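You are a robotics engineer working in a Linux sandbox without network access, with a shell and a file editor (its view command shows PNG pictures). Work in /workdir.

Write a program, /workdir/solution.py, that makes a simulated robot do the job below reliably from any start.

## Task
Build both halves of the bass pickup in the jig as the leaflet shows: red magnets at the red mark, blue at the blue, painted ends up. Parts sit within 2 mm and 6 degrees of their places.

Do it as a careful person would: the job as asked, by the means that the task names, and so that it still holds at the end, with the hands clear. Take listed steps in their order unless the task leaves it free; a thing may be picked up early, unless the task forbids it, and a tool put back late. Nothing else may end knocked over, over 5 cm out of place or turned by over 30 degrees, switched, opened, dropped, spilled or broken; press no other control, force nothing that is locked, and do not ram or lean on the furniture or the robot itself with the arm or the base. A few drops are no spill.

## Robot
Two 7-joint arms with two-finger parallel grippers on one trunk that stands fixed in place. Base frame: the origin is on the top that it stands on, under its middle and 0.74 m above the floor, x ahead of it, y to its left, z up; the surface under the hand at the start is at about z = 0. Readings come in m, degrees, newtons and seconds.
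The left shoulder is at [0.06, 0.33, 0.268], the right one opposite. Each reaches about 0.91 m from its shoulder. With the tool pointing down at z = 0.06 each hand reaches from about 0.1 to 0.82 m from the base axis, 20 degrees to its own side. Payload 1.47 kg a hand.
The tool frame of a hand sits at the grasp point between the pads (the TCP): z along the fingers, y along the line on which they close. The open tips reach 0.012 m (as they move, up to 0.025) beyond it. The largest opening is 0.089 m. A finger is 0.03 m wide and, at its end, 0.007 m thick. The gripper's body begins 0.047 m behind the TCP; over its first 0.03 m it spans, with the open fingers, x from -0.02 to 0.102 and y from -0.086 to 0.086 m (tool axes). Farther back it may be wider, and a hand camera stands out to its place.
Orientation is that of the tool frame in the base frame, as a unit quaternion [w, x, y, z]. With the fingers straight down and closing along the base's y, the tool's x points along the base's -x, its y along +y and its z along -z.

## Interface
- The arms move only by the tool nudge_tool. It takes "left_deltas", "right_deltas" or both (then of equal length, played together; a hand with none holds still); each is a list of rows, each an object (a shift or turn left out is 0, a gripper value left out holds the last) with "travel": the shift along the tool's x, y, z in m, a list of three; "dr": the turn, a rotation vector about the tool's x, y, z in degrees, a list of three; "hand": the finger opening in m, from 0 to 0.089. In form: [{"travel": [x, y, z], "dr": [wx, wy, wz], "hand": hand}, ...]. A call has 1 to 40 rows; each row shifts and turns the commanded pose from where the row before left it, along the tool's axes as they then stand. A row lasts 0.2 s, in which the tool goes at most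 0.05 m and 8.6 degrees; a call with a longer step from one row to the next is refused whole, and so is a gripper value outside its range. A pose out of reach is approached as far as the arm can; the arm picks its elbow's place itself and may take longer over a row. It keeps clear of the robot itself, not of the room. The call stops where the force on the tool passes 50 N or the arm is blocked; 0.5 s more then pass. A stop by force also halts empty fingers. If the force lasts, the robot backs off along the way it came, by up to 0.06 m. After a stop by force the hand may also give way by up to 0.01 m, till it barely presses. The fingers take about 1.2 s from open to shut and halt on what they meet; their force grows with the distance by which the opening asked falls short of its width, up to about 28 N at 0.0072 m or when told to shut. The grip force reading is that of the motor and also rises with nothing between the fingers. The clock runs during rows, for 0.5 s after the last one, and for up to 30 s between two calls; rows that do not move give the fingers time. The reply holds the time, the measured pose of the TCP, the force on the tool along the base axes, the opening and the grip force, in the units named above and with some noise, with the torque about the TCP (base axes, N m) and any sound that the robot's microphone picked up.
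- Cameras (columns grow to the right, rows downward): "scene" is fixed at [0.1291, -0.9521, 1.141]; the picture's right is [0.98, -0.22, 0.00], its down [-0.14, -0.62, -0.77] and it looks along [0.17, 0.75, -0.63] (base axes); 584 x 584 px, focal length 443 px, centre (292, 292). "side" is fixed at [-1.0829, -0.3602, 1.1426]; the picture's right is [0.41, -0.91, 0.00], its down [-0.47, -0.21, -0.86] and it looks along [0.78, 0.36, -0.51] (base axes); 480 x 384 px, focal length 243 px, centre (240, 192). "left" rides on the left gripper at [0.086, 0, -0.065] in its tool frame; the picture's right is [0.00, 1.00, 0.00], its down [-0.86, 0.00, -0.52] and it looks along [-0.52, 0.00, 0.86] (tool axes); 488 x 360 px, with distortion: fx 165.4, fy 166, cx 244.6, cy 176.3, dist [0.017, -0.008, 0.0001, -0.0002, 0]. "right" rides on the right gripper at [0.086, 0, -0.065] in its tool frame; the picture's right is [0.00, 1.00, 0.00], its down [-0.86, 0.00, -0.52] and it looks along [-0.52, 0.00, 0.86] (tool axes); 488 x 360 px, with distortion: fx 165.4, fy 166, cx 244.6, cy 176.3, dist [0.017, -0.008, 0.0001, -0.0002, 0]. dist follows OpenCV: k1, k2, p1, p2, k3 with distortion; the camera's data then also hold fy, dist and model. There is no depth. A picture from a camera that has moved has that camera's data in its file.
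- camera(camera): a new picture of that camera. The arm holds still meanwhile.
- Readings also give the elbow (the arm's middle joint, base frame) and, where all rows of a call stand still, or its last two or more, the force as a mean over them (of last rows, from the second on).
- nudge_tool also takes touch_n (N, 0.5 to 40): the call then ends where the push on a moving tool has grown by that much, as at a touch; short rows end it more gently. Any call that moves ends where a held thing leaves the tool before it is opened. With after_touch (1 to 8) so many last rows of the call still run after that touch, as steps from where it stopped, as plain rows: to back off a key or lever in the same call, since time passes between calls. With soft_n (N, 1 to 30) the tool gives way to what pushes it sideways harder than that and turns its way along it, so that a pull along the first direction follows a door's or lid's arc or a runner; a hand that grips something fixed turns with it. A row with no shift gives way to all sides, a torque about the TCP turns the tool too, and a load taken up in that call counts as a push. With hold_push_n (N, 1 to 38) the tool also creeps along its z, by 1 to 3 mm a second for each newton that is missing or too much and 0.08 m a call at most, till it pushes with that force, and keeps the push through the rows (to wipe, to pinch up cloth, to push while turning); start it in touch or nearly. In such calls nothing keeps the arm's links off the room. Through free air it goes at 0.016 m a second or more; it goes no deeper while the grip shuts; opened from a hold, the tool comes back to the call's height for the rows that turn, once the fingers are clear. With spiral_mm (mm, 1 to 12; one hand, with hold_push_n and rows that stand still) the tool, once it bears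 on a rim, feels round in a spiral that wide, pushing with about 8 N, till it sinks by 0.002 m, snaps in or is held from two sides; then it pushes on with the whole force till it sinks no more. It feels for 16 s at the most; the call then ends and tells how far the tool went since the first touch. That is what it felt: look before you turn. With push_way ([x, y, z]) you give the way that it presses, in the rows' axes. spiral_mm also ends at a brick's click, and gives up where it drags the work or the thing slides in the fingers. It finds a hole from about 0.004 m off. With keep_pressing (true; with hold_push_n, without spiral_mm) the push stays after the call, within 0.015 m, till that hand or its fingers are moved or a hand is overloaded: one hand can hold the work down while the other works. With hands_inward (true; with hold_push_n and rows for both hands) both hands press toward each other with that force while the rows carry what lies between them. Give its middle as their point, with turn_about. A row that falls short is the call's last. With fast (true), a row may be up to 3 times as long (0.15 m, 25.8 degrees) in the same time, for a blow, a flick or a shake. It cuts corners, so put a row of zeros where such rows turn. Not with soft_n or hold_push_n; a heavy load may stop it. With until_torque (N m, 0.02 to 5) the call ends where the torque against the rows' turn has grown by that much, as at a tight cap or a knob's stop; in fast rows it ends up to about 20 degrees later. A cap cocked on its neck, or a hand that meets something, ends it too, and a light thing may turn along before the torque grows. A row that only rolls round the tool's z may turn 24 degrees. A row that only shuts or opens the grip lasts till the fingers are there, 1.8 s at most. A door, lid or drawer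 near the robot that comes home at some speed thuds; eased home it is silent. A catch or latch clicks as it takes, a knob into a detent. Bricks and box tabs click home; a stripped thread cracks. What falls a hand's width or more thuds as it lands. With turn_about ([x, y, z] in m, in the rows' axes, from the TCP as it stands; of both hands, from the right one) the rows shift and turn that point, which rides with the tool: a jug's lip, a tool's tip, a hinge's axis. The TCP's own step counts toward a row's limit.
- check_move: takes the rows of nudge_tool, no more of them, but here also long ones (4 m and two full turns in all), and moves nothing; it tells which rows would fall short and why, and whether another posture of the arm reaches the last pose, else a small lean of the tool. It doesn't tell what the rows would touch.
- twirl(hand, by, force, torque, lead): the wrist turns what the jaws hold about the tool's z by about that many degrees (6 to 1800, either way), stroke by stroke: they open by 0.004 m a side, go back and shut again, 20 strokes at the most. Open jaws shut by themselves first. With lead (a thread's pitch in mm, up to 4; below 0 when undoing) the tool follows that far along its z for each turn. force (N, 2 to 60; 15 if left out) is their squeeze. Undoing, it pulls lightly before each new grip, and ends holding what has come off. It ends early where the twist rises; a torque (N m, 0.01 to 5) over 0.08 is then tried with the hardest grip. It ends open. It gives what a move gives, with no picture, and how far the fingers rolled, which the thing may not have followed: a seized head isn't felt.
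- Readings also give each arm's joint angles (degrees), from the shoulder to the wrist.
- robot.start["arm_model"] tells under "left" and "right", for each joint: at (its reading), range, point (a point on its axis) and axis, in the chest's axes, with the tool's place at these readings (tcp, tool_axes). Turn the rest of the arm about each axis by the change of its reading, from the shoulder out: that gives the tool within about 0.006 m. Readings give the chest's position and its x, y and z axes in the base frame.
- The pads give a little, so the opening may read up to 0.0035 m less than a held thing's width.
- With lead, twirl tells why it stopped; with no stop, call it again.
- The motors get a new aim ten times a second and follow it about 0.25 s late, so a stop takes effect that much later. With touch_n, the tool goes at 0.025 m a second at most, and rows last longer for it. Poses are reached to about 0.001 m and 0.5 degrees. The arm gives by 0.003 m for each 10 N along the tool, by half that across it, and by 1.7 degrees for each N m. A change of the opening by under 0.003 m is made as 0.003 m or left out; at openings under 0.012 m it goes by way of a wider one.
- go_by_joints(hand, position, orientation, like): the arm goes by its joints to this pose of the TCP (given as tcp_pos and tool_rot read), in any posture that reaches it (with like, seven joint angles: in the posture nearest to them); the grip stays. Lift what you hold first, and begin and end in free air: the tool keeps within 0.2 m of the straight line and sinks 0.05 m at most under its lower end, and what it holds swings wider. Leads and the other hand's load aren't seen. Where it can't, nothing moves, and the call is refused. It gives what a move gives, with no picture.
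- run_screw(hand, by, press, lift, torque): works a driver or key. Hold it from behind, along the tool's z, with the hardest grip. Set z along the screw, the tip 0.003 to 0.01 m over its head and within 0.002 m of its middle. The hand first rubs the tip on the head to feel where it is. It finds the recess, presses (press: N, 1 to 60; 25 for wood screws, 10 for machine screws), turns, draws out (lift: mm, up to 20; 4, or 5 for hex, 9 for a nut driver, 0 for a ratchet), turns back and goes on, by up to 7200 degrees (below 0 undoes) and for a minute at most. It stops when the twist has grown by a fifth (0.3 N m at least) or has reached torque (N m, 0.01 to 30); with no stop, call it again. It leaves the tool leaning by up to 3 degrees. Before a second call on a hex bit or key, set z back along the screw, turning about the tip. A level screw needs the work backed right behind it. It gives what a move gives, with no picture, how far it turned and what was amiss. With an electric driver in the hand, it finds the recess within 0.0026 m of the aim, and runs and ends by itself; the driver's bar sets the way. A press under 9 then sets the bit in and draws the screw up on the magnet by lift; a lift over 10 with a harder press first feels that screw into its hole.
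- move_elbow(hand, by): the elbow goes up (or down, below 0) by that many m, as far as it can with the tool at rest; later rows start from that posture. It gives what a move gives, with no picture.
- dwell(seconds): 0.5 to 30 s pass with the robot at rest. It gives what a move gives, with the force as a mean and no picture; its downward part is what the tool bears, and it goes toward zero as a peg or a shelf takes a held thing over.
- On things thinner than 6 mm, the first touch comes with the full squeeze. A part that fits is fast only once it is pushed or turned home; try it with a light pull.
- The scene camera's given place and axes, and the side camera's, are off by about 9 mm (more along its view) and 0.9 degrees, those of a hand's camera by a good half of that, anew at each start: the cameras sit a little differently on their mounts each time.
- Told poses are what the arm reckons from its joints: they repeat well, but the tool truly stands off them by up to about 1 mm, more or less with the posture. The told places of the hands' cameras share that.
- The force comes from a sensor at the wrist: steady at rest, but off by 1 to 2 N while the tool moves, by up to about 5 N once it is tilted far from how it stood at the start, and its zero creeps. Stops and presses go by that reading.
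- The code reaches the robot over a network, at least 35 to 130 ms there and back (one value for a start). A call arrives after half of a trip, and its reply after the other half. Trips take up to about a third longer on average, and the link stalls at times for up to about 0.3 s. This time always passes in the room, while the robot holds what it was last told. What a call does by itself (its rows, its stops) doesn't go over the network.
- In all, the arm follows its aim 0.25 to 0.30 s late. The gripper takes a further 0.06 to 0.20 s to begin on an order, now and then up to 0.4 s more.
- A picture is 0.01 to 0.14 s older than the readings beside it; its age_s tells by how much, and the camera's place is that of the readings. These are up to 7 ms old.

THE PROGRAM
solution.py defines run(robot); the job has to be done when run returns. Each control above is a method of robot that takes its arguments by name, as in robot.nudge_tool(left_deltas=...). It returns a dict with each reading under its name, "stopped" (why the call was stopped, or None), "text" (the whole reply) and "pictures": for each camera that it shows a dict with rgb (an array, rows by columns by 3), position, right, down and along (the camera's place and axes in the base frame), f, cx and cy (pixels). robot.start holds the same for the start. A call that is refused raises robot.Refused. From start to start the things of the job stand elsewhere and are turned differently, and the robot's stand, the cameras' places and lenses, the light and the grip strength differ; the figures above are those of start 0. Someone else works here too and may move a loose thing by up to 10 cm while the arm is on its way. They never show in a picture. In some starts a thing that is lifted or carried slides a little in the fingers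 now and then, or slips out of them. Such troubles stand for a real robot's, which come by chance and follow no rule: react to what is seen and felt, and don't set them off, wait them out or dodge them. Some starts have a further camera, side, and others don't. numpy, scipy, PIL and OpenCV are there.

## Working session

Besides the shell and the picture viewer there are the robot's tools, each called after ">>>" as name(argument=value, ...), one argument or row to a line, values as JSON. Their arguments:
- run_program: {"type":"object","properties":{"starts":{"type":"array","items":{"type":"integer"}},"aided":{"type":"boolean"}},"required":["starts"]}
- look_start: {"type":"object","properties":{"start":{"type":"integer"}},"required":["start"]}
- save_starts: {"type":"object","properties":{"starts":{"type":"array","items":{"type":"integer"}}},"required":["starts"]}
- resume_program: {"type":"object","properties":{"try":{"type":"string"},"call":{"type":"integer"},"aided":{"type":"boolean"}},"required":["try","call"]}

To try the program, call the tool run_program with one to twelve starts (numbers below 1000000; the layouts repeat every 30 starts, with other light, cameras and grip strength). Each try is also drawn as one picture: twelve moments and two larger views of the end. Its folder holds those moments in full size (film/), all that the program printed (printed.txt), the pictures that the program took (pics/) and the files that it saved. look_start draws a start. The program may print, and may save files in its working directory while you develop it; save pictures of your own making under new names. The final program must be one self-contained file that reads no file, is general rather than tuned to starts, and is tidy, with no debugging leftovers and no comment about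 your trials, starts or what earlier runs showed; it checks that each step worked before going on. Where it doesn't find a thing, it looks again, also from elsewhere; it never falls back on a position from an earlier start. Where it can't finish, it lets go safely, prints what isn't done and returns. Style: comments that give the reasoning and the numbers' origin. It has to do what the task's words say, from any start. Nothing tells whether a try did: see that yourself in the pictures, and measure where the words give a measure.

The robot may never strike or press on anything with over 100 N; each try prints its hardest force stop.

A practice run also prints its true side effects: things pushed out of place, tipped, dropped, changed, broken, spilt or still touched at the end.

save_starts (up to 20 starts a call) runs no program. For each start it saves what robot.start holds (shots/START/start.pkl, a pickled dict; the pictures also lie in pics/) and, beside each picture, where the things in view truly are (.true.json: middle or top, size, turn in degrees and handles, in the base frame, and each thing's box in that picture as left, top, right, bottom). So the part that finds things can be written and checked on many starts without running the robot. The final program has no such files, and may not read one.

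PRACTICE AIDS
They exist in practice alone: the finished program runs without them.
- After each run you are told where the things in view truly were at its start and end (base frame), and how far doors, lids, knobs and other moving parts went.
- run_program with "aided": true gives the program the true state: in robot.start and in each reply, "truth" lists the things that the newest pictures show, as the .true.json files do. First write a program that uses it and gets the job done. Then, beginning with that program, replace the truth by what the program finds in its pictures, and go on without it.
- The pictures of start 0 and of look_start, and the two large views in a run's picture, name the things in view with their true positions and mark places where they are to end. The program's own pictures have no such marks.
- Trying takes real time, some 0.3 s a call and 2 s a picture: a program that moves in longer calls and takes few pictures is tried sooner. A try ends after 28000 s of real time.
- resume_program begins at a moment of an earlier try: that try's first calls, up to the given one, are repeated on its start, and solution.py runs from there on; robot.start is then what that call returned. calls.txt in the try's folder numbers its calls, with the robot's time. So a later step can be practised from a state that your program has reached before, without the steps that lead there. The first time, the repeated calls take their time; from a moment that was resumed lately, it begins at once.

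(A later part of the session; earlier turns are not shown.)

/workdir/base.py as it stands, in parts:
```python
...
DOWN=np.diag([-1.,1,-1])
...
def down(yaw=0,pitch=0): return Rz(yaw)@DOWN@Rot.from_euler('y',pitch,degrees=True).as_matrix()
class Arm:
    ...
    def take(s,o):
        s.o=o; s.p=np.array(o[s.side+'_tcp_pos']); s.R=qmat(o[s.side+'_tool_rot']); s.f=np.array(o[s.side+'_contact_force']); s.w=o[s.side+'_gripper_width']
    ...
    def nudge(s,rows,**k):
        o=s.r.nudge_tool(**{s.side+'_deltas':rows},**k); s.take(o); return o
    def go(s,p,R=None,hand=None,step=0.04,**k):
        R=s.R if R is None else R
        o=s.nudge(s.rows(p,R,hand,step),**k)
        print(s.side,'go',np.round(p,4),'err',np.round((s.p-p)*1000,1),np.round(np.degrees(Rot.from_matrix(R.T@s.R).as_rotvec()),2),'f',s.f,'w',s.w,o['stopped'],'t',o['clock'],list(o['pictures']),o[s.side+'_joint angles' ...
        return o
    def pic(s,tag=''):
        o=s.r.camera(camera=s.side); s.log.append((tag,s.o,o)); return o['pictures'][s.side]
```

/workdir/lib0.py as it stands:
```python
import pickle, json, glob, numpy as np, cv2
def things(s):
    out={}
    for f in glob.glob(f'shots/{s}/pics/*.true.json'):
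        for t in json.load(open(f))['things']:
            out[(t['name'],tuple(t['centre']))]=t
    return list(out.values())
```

```bash
cd /workdir; ls runs/005_start1 runs/005_start1/pics; cut -c1-260 runs/005_start1/printed.txt; cat runs/005_start1/calls.txt | cut -c1-200 | head; cat >> lib0.py <<'E'
def sheet(ims,n):
    ims=list(ims)
    while len(ims)%n: ims.append(np.zeros_like(ims[0]))
    return np.vstack([np.hstack(ims[i:i+n]) for i in range(0,len(ims),n)])
def up(a,k): return cv2.resize(a,None,fx=k,fy=k,interpolation=cv2.INTER_CUBIC)
E
python3 - <<'E'
from lib0 import *
fs=sorted(glob.glob('runs/005_start1/pics/*.png'))
fs=[f for f in fs if not f.split('/')[-1].startswith('000')]
print(fs)
ims=[cv2.imread(f) for f in fs]
cv2.imwrite('v/a.png',sheet([up(cv2.rotate(i,cv2.ROTATE_180),1.4) for i in ims[1:7]],3))
cv2.imwrite('v/b.png',sheet([up(i,1.4) for i in ims[7:]],3))
E
```

```text
runs/005_start1:
calls.txt
film
film.png
log.pkl
pics
printed.txt
solution.py

runs/005_start1/pics:
000_left.json
000_left.png
000_right.json
000_right.png
000_scene.json
000_scene.png
000_side.json
000_side.png
001_left.json
001_left.png
003_right.json
003_right.png
005_right.json
005_right.png
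009_left.json
009_left.png
011_left.json
011_left.png
013_left.json
013_left.png
015_left.json
015_left.png
018_left.json
018_left.png
020_left.json
020_left.png
022_left.json
022_left.png
024_left.json
024_left.png
027_left.json
027_left.png
029_left.json
029_left.png
033_right.json
033_right.png
035_right.json
035_right.png
037_right.json
037_right.png
{'stopped': None, 'text': 'taken', 'taken': ''}
right go [ 0.36 -0.2   0.22] err [-0.4  0.2 -0.7] [-0.13 -0.06 -0.1 ] f [-0.4  0.1 -0.2] w 0.0887 None t 1.3 [] [67.9, -48.0, -35.2, 153.9, -40.4, 61.8, -122.4]
right go [ 0.38 -0.2   0.12] err [-0.3 -1.2  0.6] [ 0.1   0.07 -0.13] f [-0.1  0.1  0.2] w 0.0887 None t 2.6 [] [69.3, -31.4, -49.2, 159.7, -50.8, 38.4, -118.4]
clock: 2.6
left_tcp_pos: [0.3828, 0.0825, 0.3354]
left_tool_rot: [0.0, 0.0, 1.0, 0.0]
left_contact_force: [-0.1, -0.3, 0.0]
left_wrist_torque: [0.04, -0.01, -0.01]
left_gripper_width: 0.0887
left_finger_force: 0.0
left_joint angles: [42.2, -14.1, -4.1, 113.9, -1.0, 80.1, -141.6]
left_elbow: [0.047, 0.346, 0.5651]
right_tcp_pos: [0.3797, -0.2012, 0.1206]
right_tool_rot: [0.13, -0.001, 0.992, -0.001]
right_contact_force: [-0.1, 0.1, 0.2]
right_wrist_torque: [-0.02, 0.0, 0.0]
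right_gripper_width: 0.0887
right_finger_force: 0.1
right_joint angles: [69.3, -31.4, -49.2, 159.7, -50.8, 38.4, -118.4]
right_elbow: [0.053, -0.46, 0.536]
right joints allow a turn about the tool's z of: [360.0, -70.0]
chest position: [-0.0, -0.0001, 0.2681]
chest axes: [[1.0, 0.0, 0.0], [0.0, 1.0, 0.0], [0.0, 0.0, 1.0]]
right go [ 0.3  -0.3   0.25] err [0.2 1.2 0.8] [-0.23 -0.46  0.  ] f [0.2 0.2 0.1] w 0.0887 None t 4.3 [] [58.7, -63.1, -34.8, 150.0, -30.8, 88.1, -137.9]
left go [0.39 0.03 0.22] err [-0.7  0.  -0.1] [0.03 0.18 0.23] f [-0.5  0.3 -0.3] w 0.0887 None t 5.7 [] [42.8, -11.0, 3.6, 133.4, -13.4, 48.0, -125.6]
left go [ 0.39 -0.08  0.22] err [ 1.3 -0.7  0.3] [-0.04 -0.17 -0.34] f [-0.1 -0.9 -0.3] w 0.0887 None t 7.1 [] [46.4, 5.6, 9.5, 114.6, -17.1, 52.6, -114.4]
left go [ 0.39 -0.08  0.12] err [-0.8  0.4 -0.2] [-0.1  -0.06  0.13] f [-0.2 -0.2 -0.2] w 0.0887 None t 8.4 [] [46.1, 13.7, 8.8, 121.7, -23.6, 38.4, -107.8]
left go [0.39 0.03 0.12] err [ 0.1  0.4 -0.2] [ 0.03 -0.17  0.23] f [ 0.  -0.4 -0.5] w 0.0887 None t 9.7 [] [38.9, -0.8, 6.1, 140.9, -20.9, 30.7, -117.9]
left go [0.25 0.13 0.2 ] err [-0.1 -0.4  0.6] [ 0.34  0.34 -0.11] f [-0.5 -0.4 -0.3] w 0.0887 None t 11.5 [] [47.3, -38.6, -1.1, 154.9, -0.2, 63.5, -133.3]
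left go [0.25 0.13 0.08] err [0.3 0.7 0.7] [-0.23  0.11 -0.23] f [-0.2 -0.1 -0.4] w 0.0887 None t 13.1 [] [47.5, -22.6, -1.4, 166.4, -0.9, 36.3, -132.9]
left go [0.25 0.09 0.05] err [-0.3 -0.1 -1.1] [-0.23  0.11 -0.11] f [-0.1 -0.5  0.1] w 0.0887 None t 14.2 [] [50.1, -9.0, 1.7, 161.9, 0.4, 27.4, -128.4]
left go [0.33 0.09 0.05] err [ 0.8 -0.6  1.1] [ 0.34 -0.23  0.34] f [-0.5  0.   0. ] w 0.0887 None t 15.5 [] [45.1, 0.1, -3.6, 151.3, 0.1, 28.3, -138.9]
left go [ 0.25 -0.09  0.12] err [-0.6 -0.3 -0.6] [-0.46 -0.46 -0.23] f [ 0.  -0.6 -0.2] w 0.0887 None t 17.4 [] [56.5, 7.2, 9.5, 127.6, -2.3, 45.5, -112.1]
left go [ 0.25 -0.09  0.06] err [ 0.2 -0.6  0. ] [0.11 0.23 0.23] f [ 0.   0.  -0.2] w 0.0887 None t 18.5 [] [56.0, 14.4, 9.6, 130.0, -3.6, 35.9, -112.1]
left go [0.3  0.3  0.25] err [-0.8  0.7 -1.7] [ 0.34  0.23 -0.23] f [ 0.3 -0.1  0. ] w 0.0887 None t 21.7 [] [32.7, -52.0, -19.4, 151.8, -15.1, 79.0, -156.4]
right go [ 0.25 -0.3   0.15] err [-1.2 -0.2 -0.5] [0.11 0.34 0.  ] f [ 0.  -0.1  0. ] w 0.0887 None t 22.9 [] [49.8, -74.0, -39.4, 170.5, -38.0, 81.7, -136.3]
right go [ 0.25 -0.3   0.07] err [ 0.  -1.2 -0.1] [ 0.11  0.46 -0.11] f [-0.1  0.2  0.2] w 0.0887 None t 24.1 [] [45.7, -62.2, -55.0, 178.3, -54.0, 63.6, -136.0]
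right go [ 0.286 -0.316  0.055] err [0.4 0.6 0.5] [ 0.   -0.11  0.34] f [ 0.3 -0.3  0.5] w 0.0887 None t 25.2 [] [52.6, -51.2, -65.5, 172.3, -60.5, 54.7, -135.5]
clock: 25.2
left_tcp_pos: [0.2995, 0.3006, 0.2485]
left_tool_rot: [-0.002, -0.002, 1.0, -0.002]
left_contact_force: [0.0, -0.2, -0.1]
left_wrist_torque: [0.03, 0.0, 0.0]
left_gripper_width: 0.0887
left_finger_force: 0.0
left_joint angles: [32.7, -51.9, -19.3, 151.7, -15.2, 79.0, -156.3]
left_elbow: [-0.0991, 0.4529, 0.4879]
right_tcp_pos: [0.2864, -0.3154, 0.0555]
right_tool_rot: [0.001, 0.003, 1.0, 0.0]
right_contact_force: [0.3, -0.3, 0.5]
right_wrist_torque: [0.02, 0.05, 0.0]
right_gripper_width: 0.0887
right_finger_force: 0.0
right_joint angles: [52.6, -51.2, -65.5, 172.3, -60.5, 54.7, -135.5]
right_elbow: [-0.0331, -0.5301, 0.468]
right joints allow a turn about the tool's z of: [360.0, -40.0]
chest position: [-0.0, -0.0001, 0.2681]
chest axes: [[1.0, 0.0, 0.0], [0.0, 1.0, 0.0], [0.0, 0.0, 1.0]]
{'stopped': None, 'text': 'every row is in reach', 'every row is in reach': '', 'truth': [{'name': 'pickup jig', 'centre': [0.221, -0.093, 0.012], 'size': [0.19, 0.13, 0.023], 'yaw': -36.0, 'tilt': 0, 'foot_top_z': [0.0, 0.023]}, {'name': 'brass base plate', '
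1 0.1 s camera
2 1.3 s nudge_tool
3 1.4 s camera
4 2.6 s nudge_tool
5 2.7 s camera
6 4.3 s nudge_tool
7 5.7 s nudge_tool
8 5.8 s camera
9 7.1 s nudge_tool
10 7.1 s camera
['runs/005_start1/pics/001_left.png', 'runs/005_start1/pics/003_right.png', 'runs/005_start1/pics/005_right.png', 'runs/005_start1/pics/009_left.png', 'runs/005_start1/pics/011_left.png', 'runs/005_start1/pics/013_left.png', 'runs/005_start1/pics/015_left.png', 'runs/005_start1/pics/018_left.png', 'runs/005_start1/pics/020_left.png', 'runs/005_start1/pics/022_left.png', 'runs/005_start1/pics/024_left.png', 'runs/005_start1/pics/027_left.png', 'runs/005_start1/pics/029_left.png', 'runs/005_start1/pics/033_right.png', 'runs/005_start1/pics/035_right.png', 'runs/005_start1/pics/037_right.png']
```

View /workdir/v/a.png

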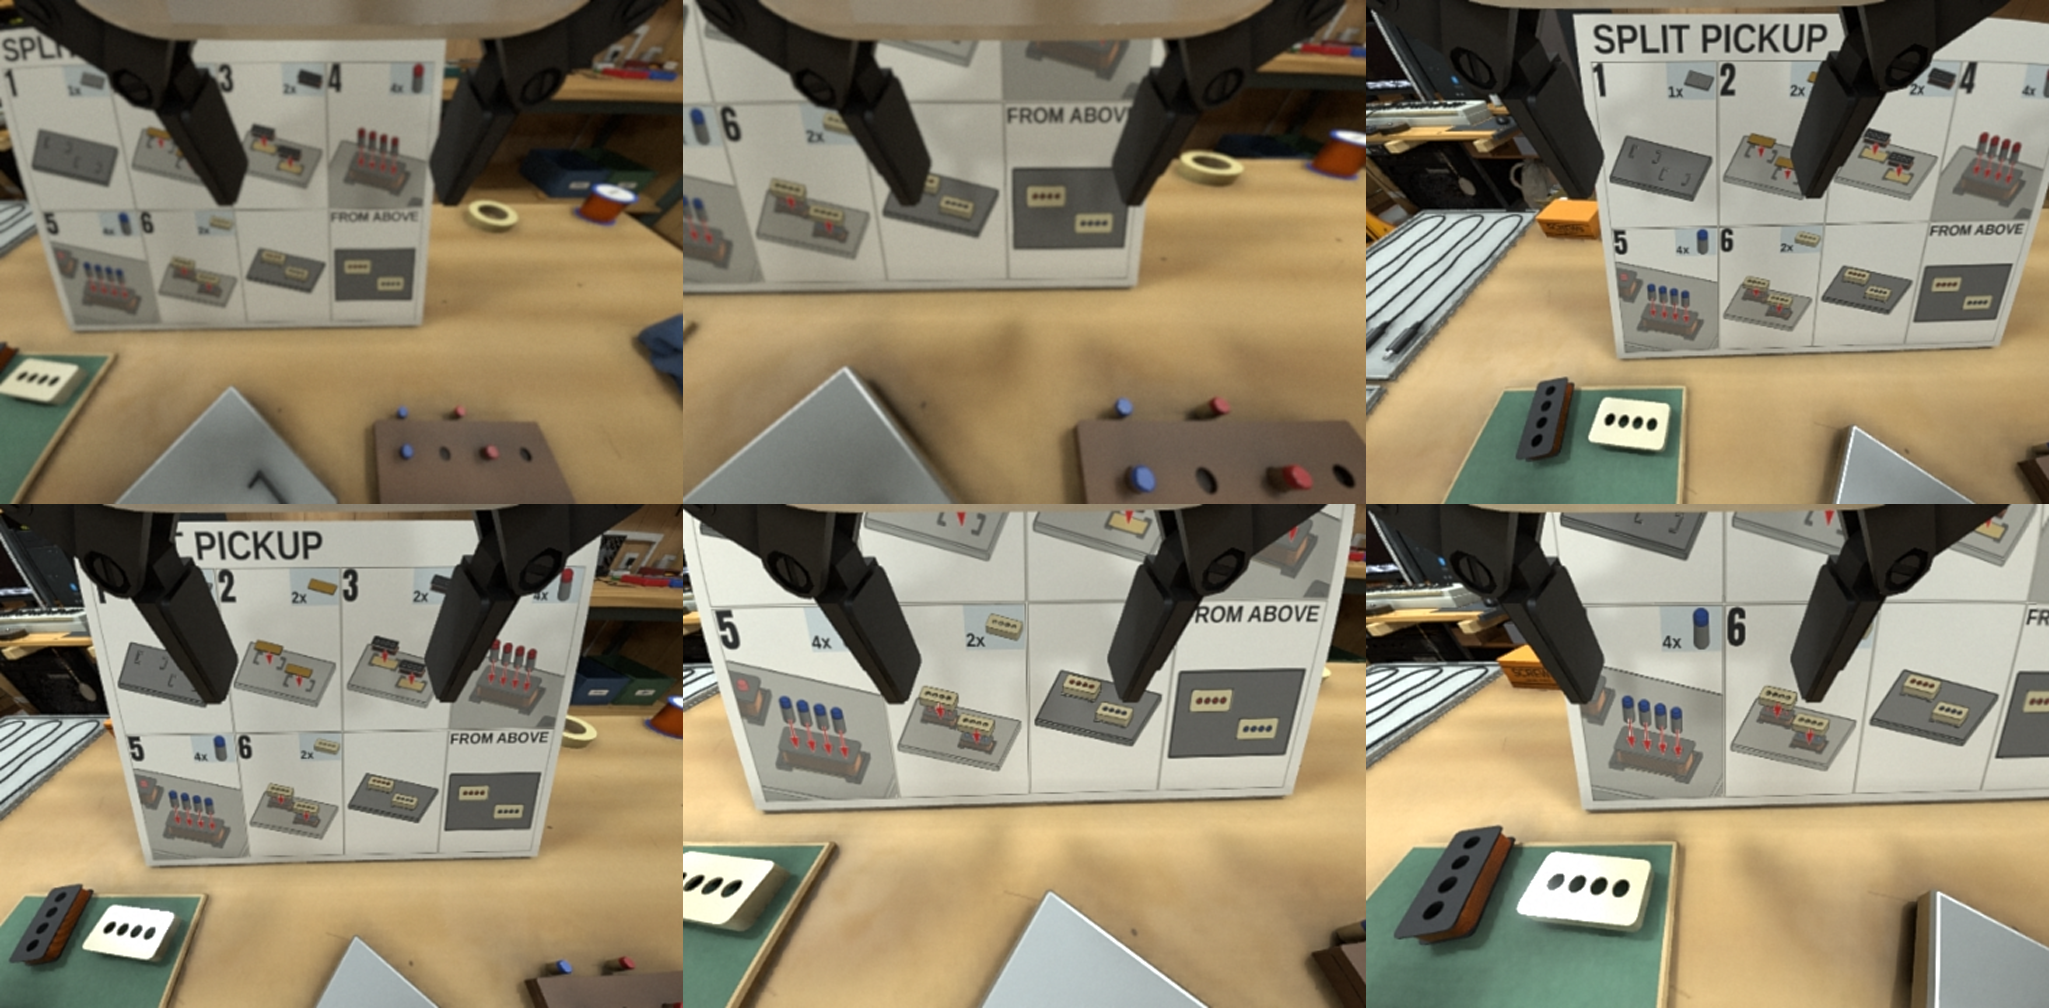

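View /workdir/v/b.png

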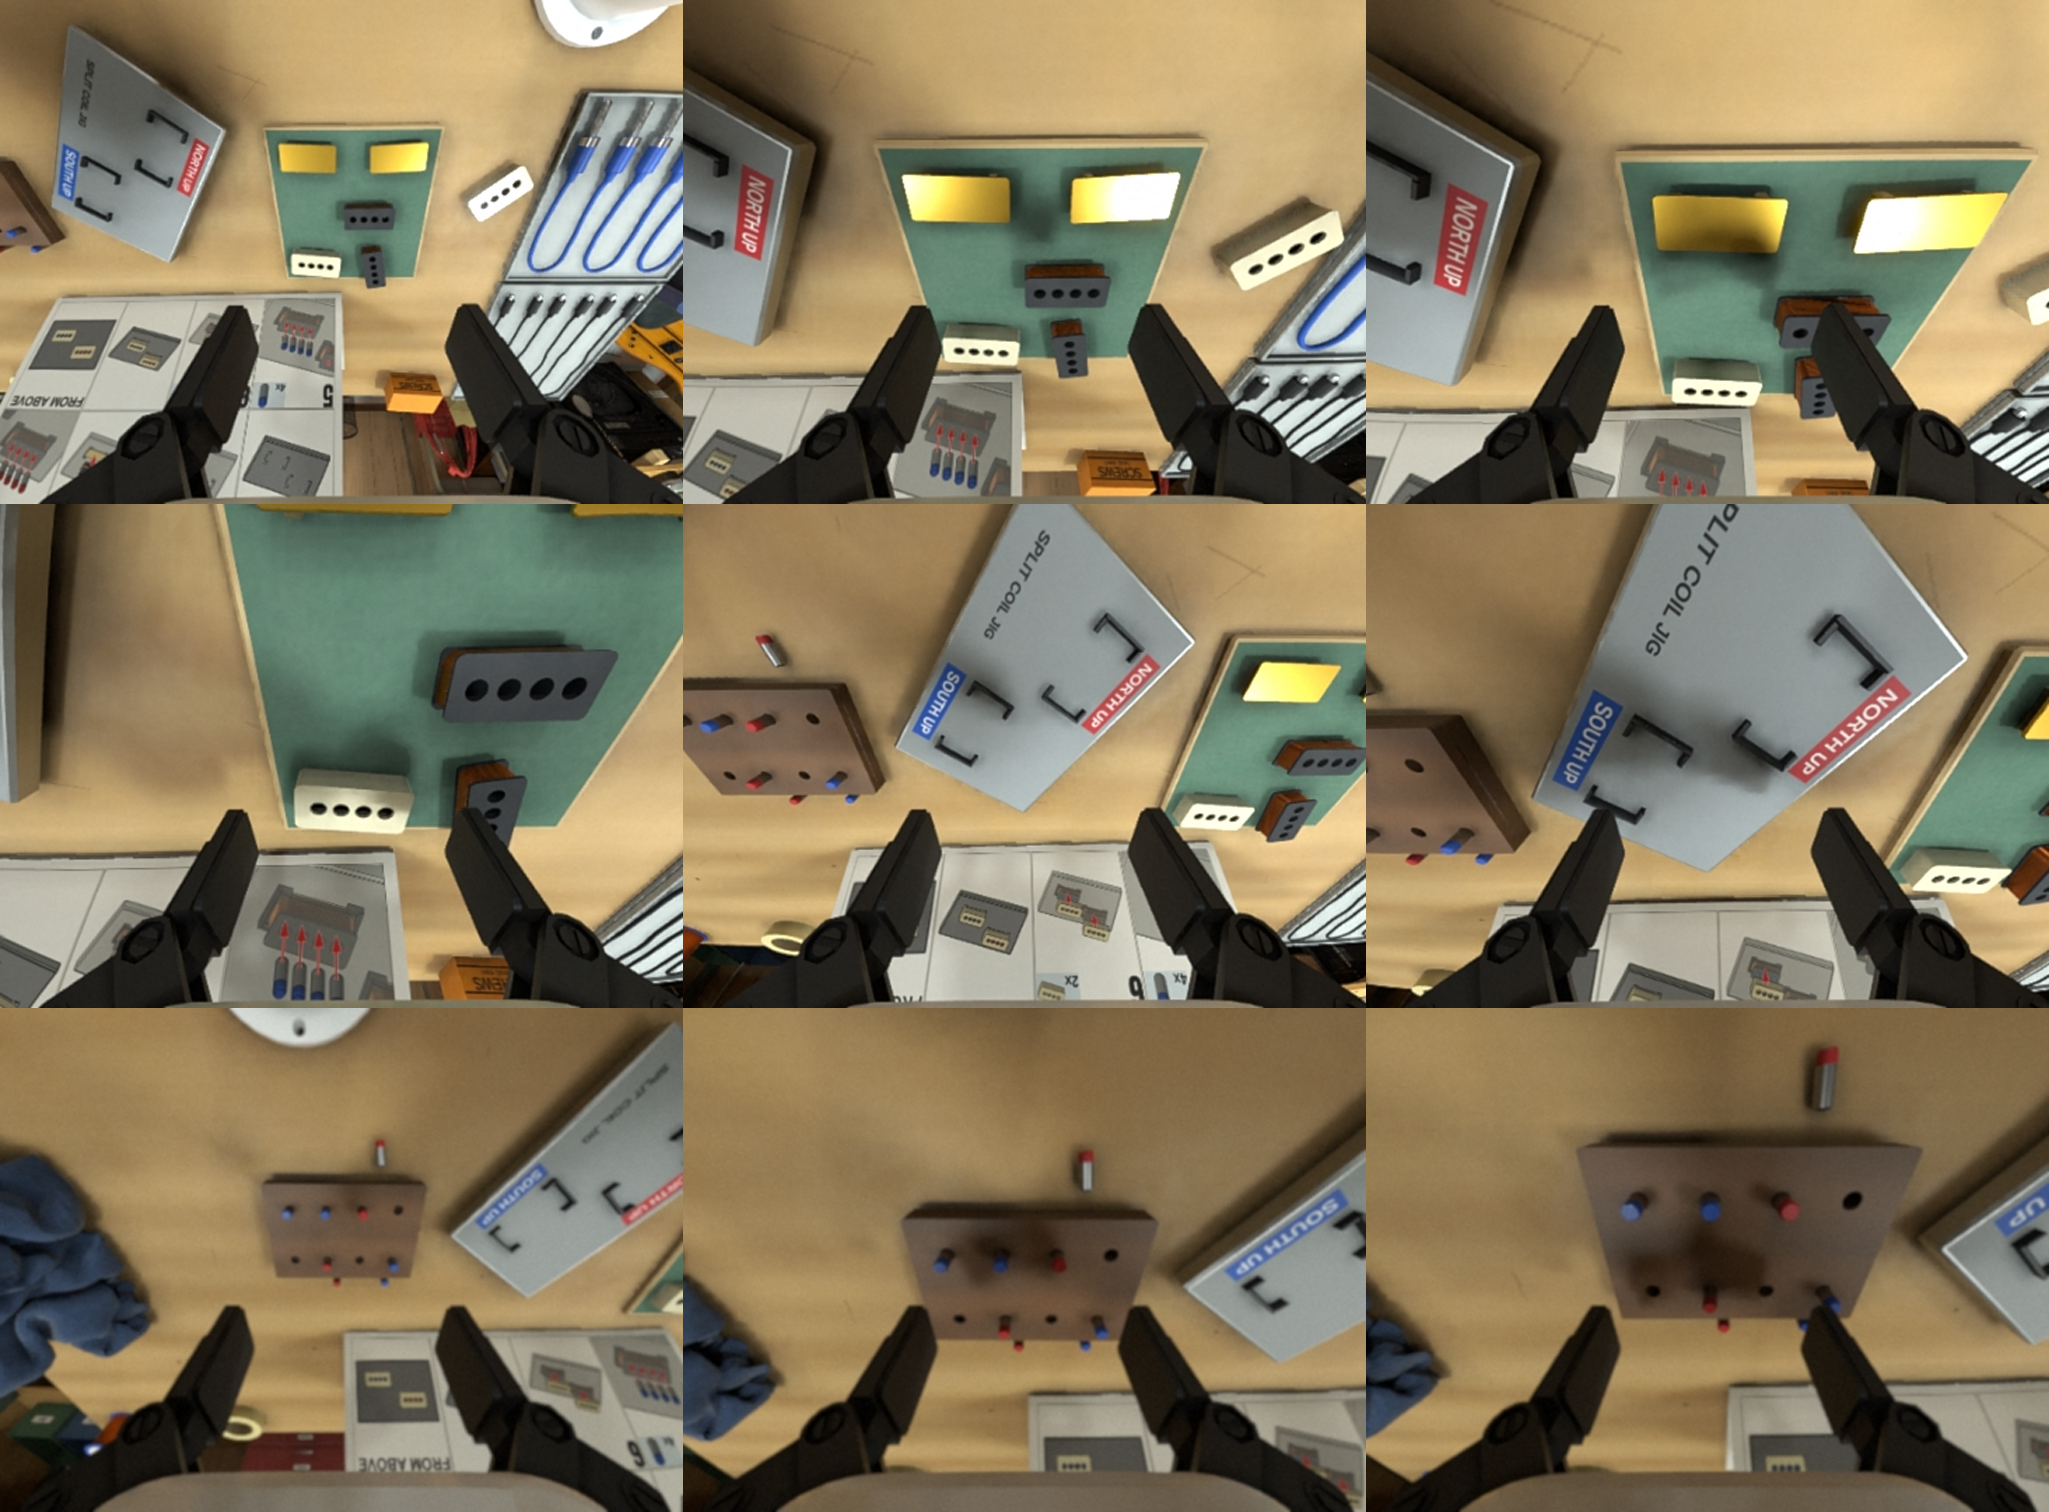

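```bash
cd /workdir; cat > ex2.py <<'E'
def run(robot):
    L=Arm(robot,'left'); R=Arm(robot,'right')
    R.go([0.33,-0.5,0.15],down(0))
    def st(t): print(t,np.round(R.p*1000,1),np.round(np.degrees(Rot.from_matrix(DOWN.T@R.R).as_rotvec()),2),R.f,R.w,R.o['clock'],R.o['stopped'],R.o['right_finger_force'])
    for i in range(4): R.nudge([{'travel':[0,0,0]}]); st('zero')
    for i in range(3): R.take(robot.dwell(seconds=1)); st('dwell')
    for d in (0.0003,0.001,-0.0003,-0.001):
        for i in range(4): R.nudge([{'travel':[0,d,0]}]); st(f'y{d}')
    for i in range(4): R.nudge([{'travel':[0.0003,0,0]}]); st('x')
    for i in range(4): R.nudge([{'dr':[0.2,0,0]}]); st('rx')
    for i in range(5): R.go([0.33,-0.5,0.06],down(0))
    for w in (0.089,0.06,0.045,0.035,0.026,0.016,0.008,0.0):
        R.nudge([{'hand':w}]); st(f'w{w}')
        R.go([0.33,-0.5,0.033],down(0))
        R.pic('w')
        R.nudge([{'travel':[0,0,0.001]}]*30,touch_n=2); st('touch'); print(R.o['text'][:200].split('\n')[0])
        R.take(robot.dwell(seconds=0.5)); st('dwell')
        R.nudge([{'travel':[0,0,-0.0005]}]); st('back')
        R.nudge([{'travel':[0,0,-0.0005]}]); st('back')
        R.go([0.33,-0.5,0.04],down(0))
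    R.go([0.3,-0.4,0.15],down(0))
    for p in ([0.19,-0.465],[0.199,-0.357],[0.186,-0.341],[0.234,-0.402],[0.19,-0.27]):
        for yaw in (45,0,-45,-90,-135,-180,-225,-270):
            Rt=down(yaw)
            rows=[{'travel':[0,0,0],'dr':[0,0,-yaw]},{'travel':(Rt.T@(np.r_[p,0.15]-R.p)).tolist()},{'travel':[0,0,0.12]}]
            print(p,yaw,robot.check_move(right_deltas=rows)['text'])
    pickle.dump((L.log,R.log),open('log.pkl','wb'))
E
cat base.py ex2.py > solution.py
```

```text
(no output)
```

>>> run_program(
  starts=[1],
)

```text
start 1: the program ran to its end; ended at 110 s after 142 calls; force stops 0; side effects: none; picture: runs/006_start1/film.png
truly, at the start (base frame, m): pickup jig middle [0.221, -0.093, 0.012], turned -36.0 degrees; brass base plate middle [0.209, 0.18, 0.017], turned -87.0 degrees; wound coil middle [0.272, 0.154, 0.016], turned -90.0 degrees; pickup cover middle [0.248, 0.296, 0.007], turned 132.0 degrees; north pole magnet middle [0.19, -0.27, 0.004], turned -82.0 degrees; north pole magnet middle [0.234, -0.284, 0.022], turned -90.0 degrees; north pole magnet middle [0.286, -0.316, 0.022], turned -90.0 degrees; north pole magnet middle [0.315, -0.307, 0.01], turned -3.0 degrees; brass base plate middle [0.209, 0.09, 0.017], turned -92.0 degrees; wound coil middle [0.343, 0.164, 0.016], turned 10.0 degrees; pickup cover middle [0.337, 0.09, 0.015], turned -96.0 degrees; south pole magnet middle [0.286, -0.252, 0.022], turned -90.0 degrees; south pole magnet middle [0.314, -0.256, 0.01], turned 72.0 degrees; south pole magnet middle [0.234, -0.316, 0.022], turned -90.0 degrees; south pole magnet middle [0.234, -0.348, 0.022], turned -90.0 degrees; pickup leaflet middle [0.497, -0.086, 0.133], turned -89.0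 degrees
truly, at the end (base frame, m): pickup jig middle [0.221, -0.093, 0.012], turned -36.0 degrees; brass base plate middle [0.209, 0.18, 0.017], turned -87.0 degrees; wound coil middle [0.272, 0.154, 0.016], turned -90.0 degrees; pickup cover middle [0.248, 0.296, 0.007], turned 132.0 degrees; north pole magnet middle [0.19, -0.27, 0.004], turned -82.0 degrees; north pole magnet middle [0.234, -0.284, 0.022], turned -90.0 degrees; north pole magnet middle [0.286, -0.316, 0.022], turned -90.0 degrees; north pole magnet middle [0.315, -0.307, 0.01], turned -3.0 degrees; brass base plate middle [0.209, 0.09, 0.017], turned -92.0 degrees; wound coil middle [0.343, 0.164, 0.016], turned 10.0 degrees; pickup cover middle [0.337, 0.09, 0.015], turned -96.0 degrees; south pole magnet middle [0.286, -0.252, 0.022], turned -90.0 degrees; south pole magnet middle [0.314, -0.256, 0.01], turned 72.0 degrees; south pole magnet middle [0.234, -0.316, 0.022], turned -90.0 degrees; south pole magnet middle [0.234, -0.348, 0.022], turned -90.0 degrees; magnet stand middle [0.26, -0.3, 0.009], turned -90.0 degrees
.0 degrees; another posture of the arm reaches the last pose)
[0.186, -0.341] -270 right hand would fall short: row 3 (row 3: joint 2, 4 at its end (1 is at the shoulder); short by 0.082 m and 0.0 degrees; no clear posture reaches the last pose from here; it does with the tool turned by [0.0, 15.0, 0.0] degrees about the base axes)
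[0.234, -0.402] 45 right hand would fall short: row 2, 3 (row 2: joint 2, 7 at its end (1 is at the shoulder); short by 0.034 m and 0.0 degrees; another posture of the arm reaches the last pose)
[0.234, -0.402] 0 every row is in reach
[0.234, -0.402] -45 every row is in reach
[0.234, -0.402] -90 every row is in reach
[0.234, -0.402] -135 every row is in reach
[0.234, -0.402] -180 every row is in reach
[0.234, -0.402] -225 every row is in reach
[0.234, -0.402] -270 every row is in reach
[0.19, -0.27] 45 right hand would fall short: row 2, 3 (row 2: the arm would meet the robot's body; short by 0.02 m and 0.0 degrees; no clear posture reaches the last pose from here; it does with the tool turned by [-21.0, 21.0, 0.0] degrees about the base axes)
[0.19, -0.27] 0 right hand would fall short: row 2, 3 (row 2: the arm would meet the robot's body; short by 0.072 m and 0.0 degrees; no clear posture reaches the last pose from here; it does with the tool turned by [-15.0, 0.0, 0.0] degrees about the base axes)
[0.19, -0.27] -45 right hand would fall short: row 3 (row 3: joint 2, 4 at its end (1 is at the shoulder); short by 0.061 m and 0.0 degrees; another posture of the arm reaches the last pose)
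[0.19, -0.27] -90 right hand would fall short: row 3 (row 3: joint 2, 4 at its end (1 is at the shoulder); short by 0.061 m and 0.0 degrees; another posture of the arm reaches the last pose)
[0.19, -0.27] -135 right hand would fall short: row 3 (row 3: joint 2, 4 at its end (1 is at the shoulder); short by 0.061 m and 0.0 degrees; another posture of the arm reaches the last pose)
[0.19, -0.27] -180 right hand would fall short: row 3 (row 3: joint 2, 4 at its end (1 is at the shoulder); short by 0.061 m and 0.0 degrees; another posture of the arm reaches the last pose)
[0.19, -0.27] -225 right hand would fall short: row 3 (row 3: joint 2, 4 at its end (1 is at the shoulder); short by 0.061 m and 0.0 degrees; another posture of the arm reaches the last pose)
[0.19, -0.27] -270 right hand would fall short: row 3 (row 3: joint 2, 4 at its end (1 is at the shoulder); short by 0.061 m and 0.0 degrees; another posture of the arm reaches the last pose)
```

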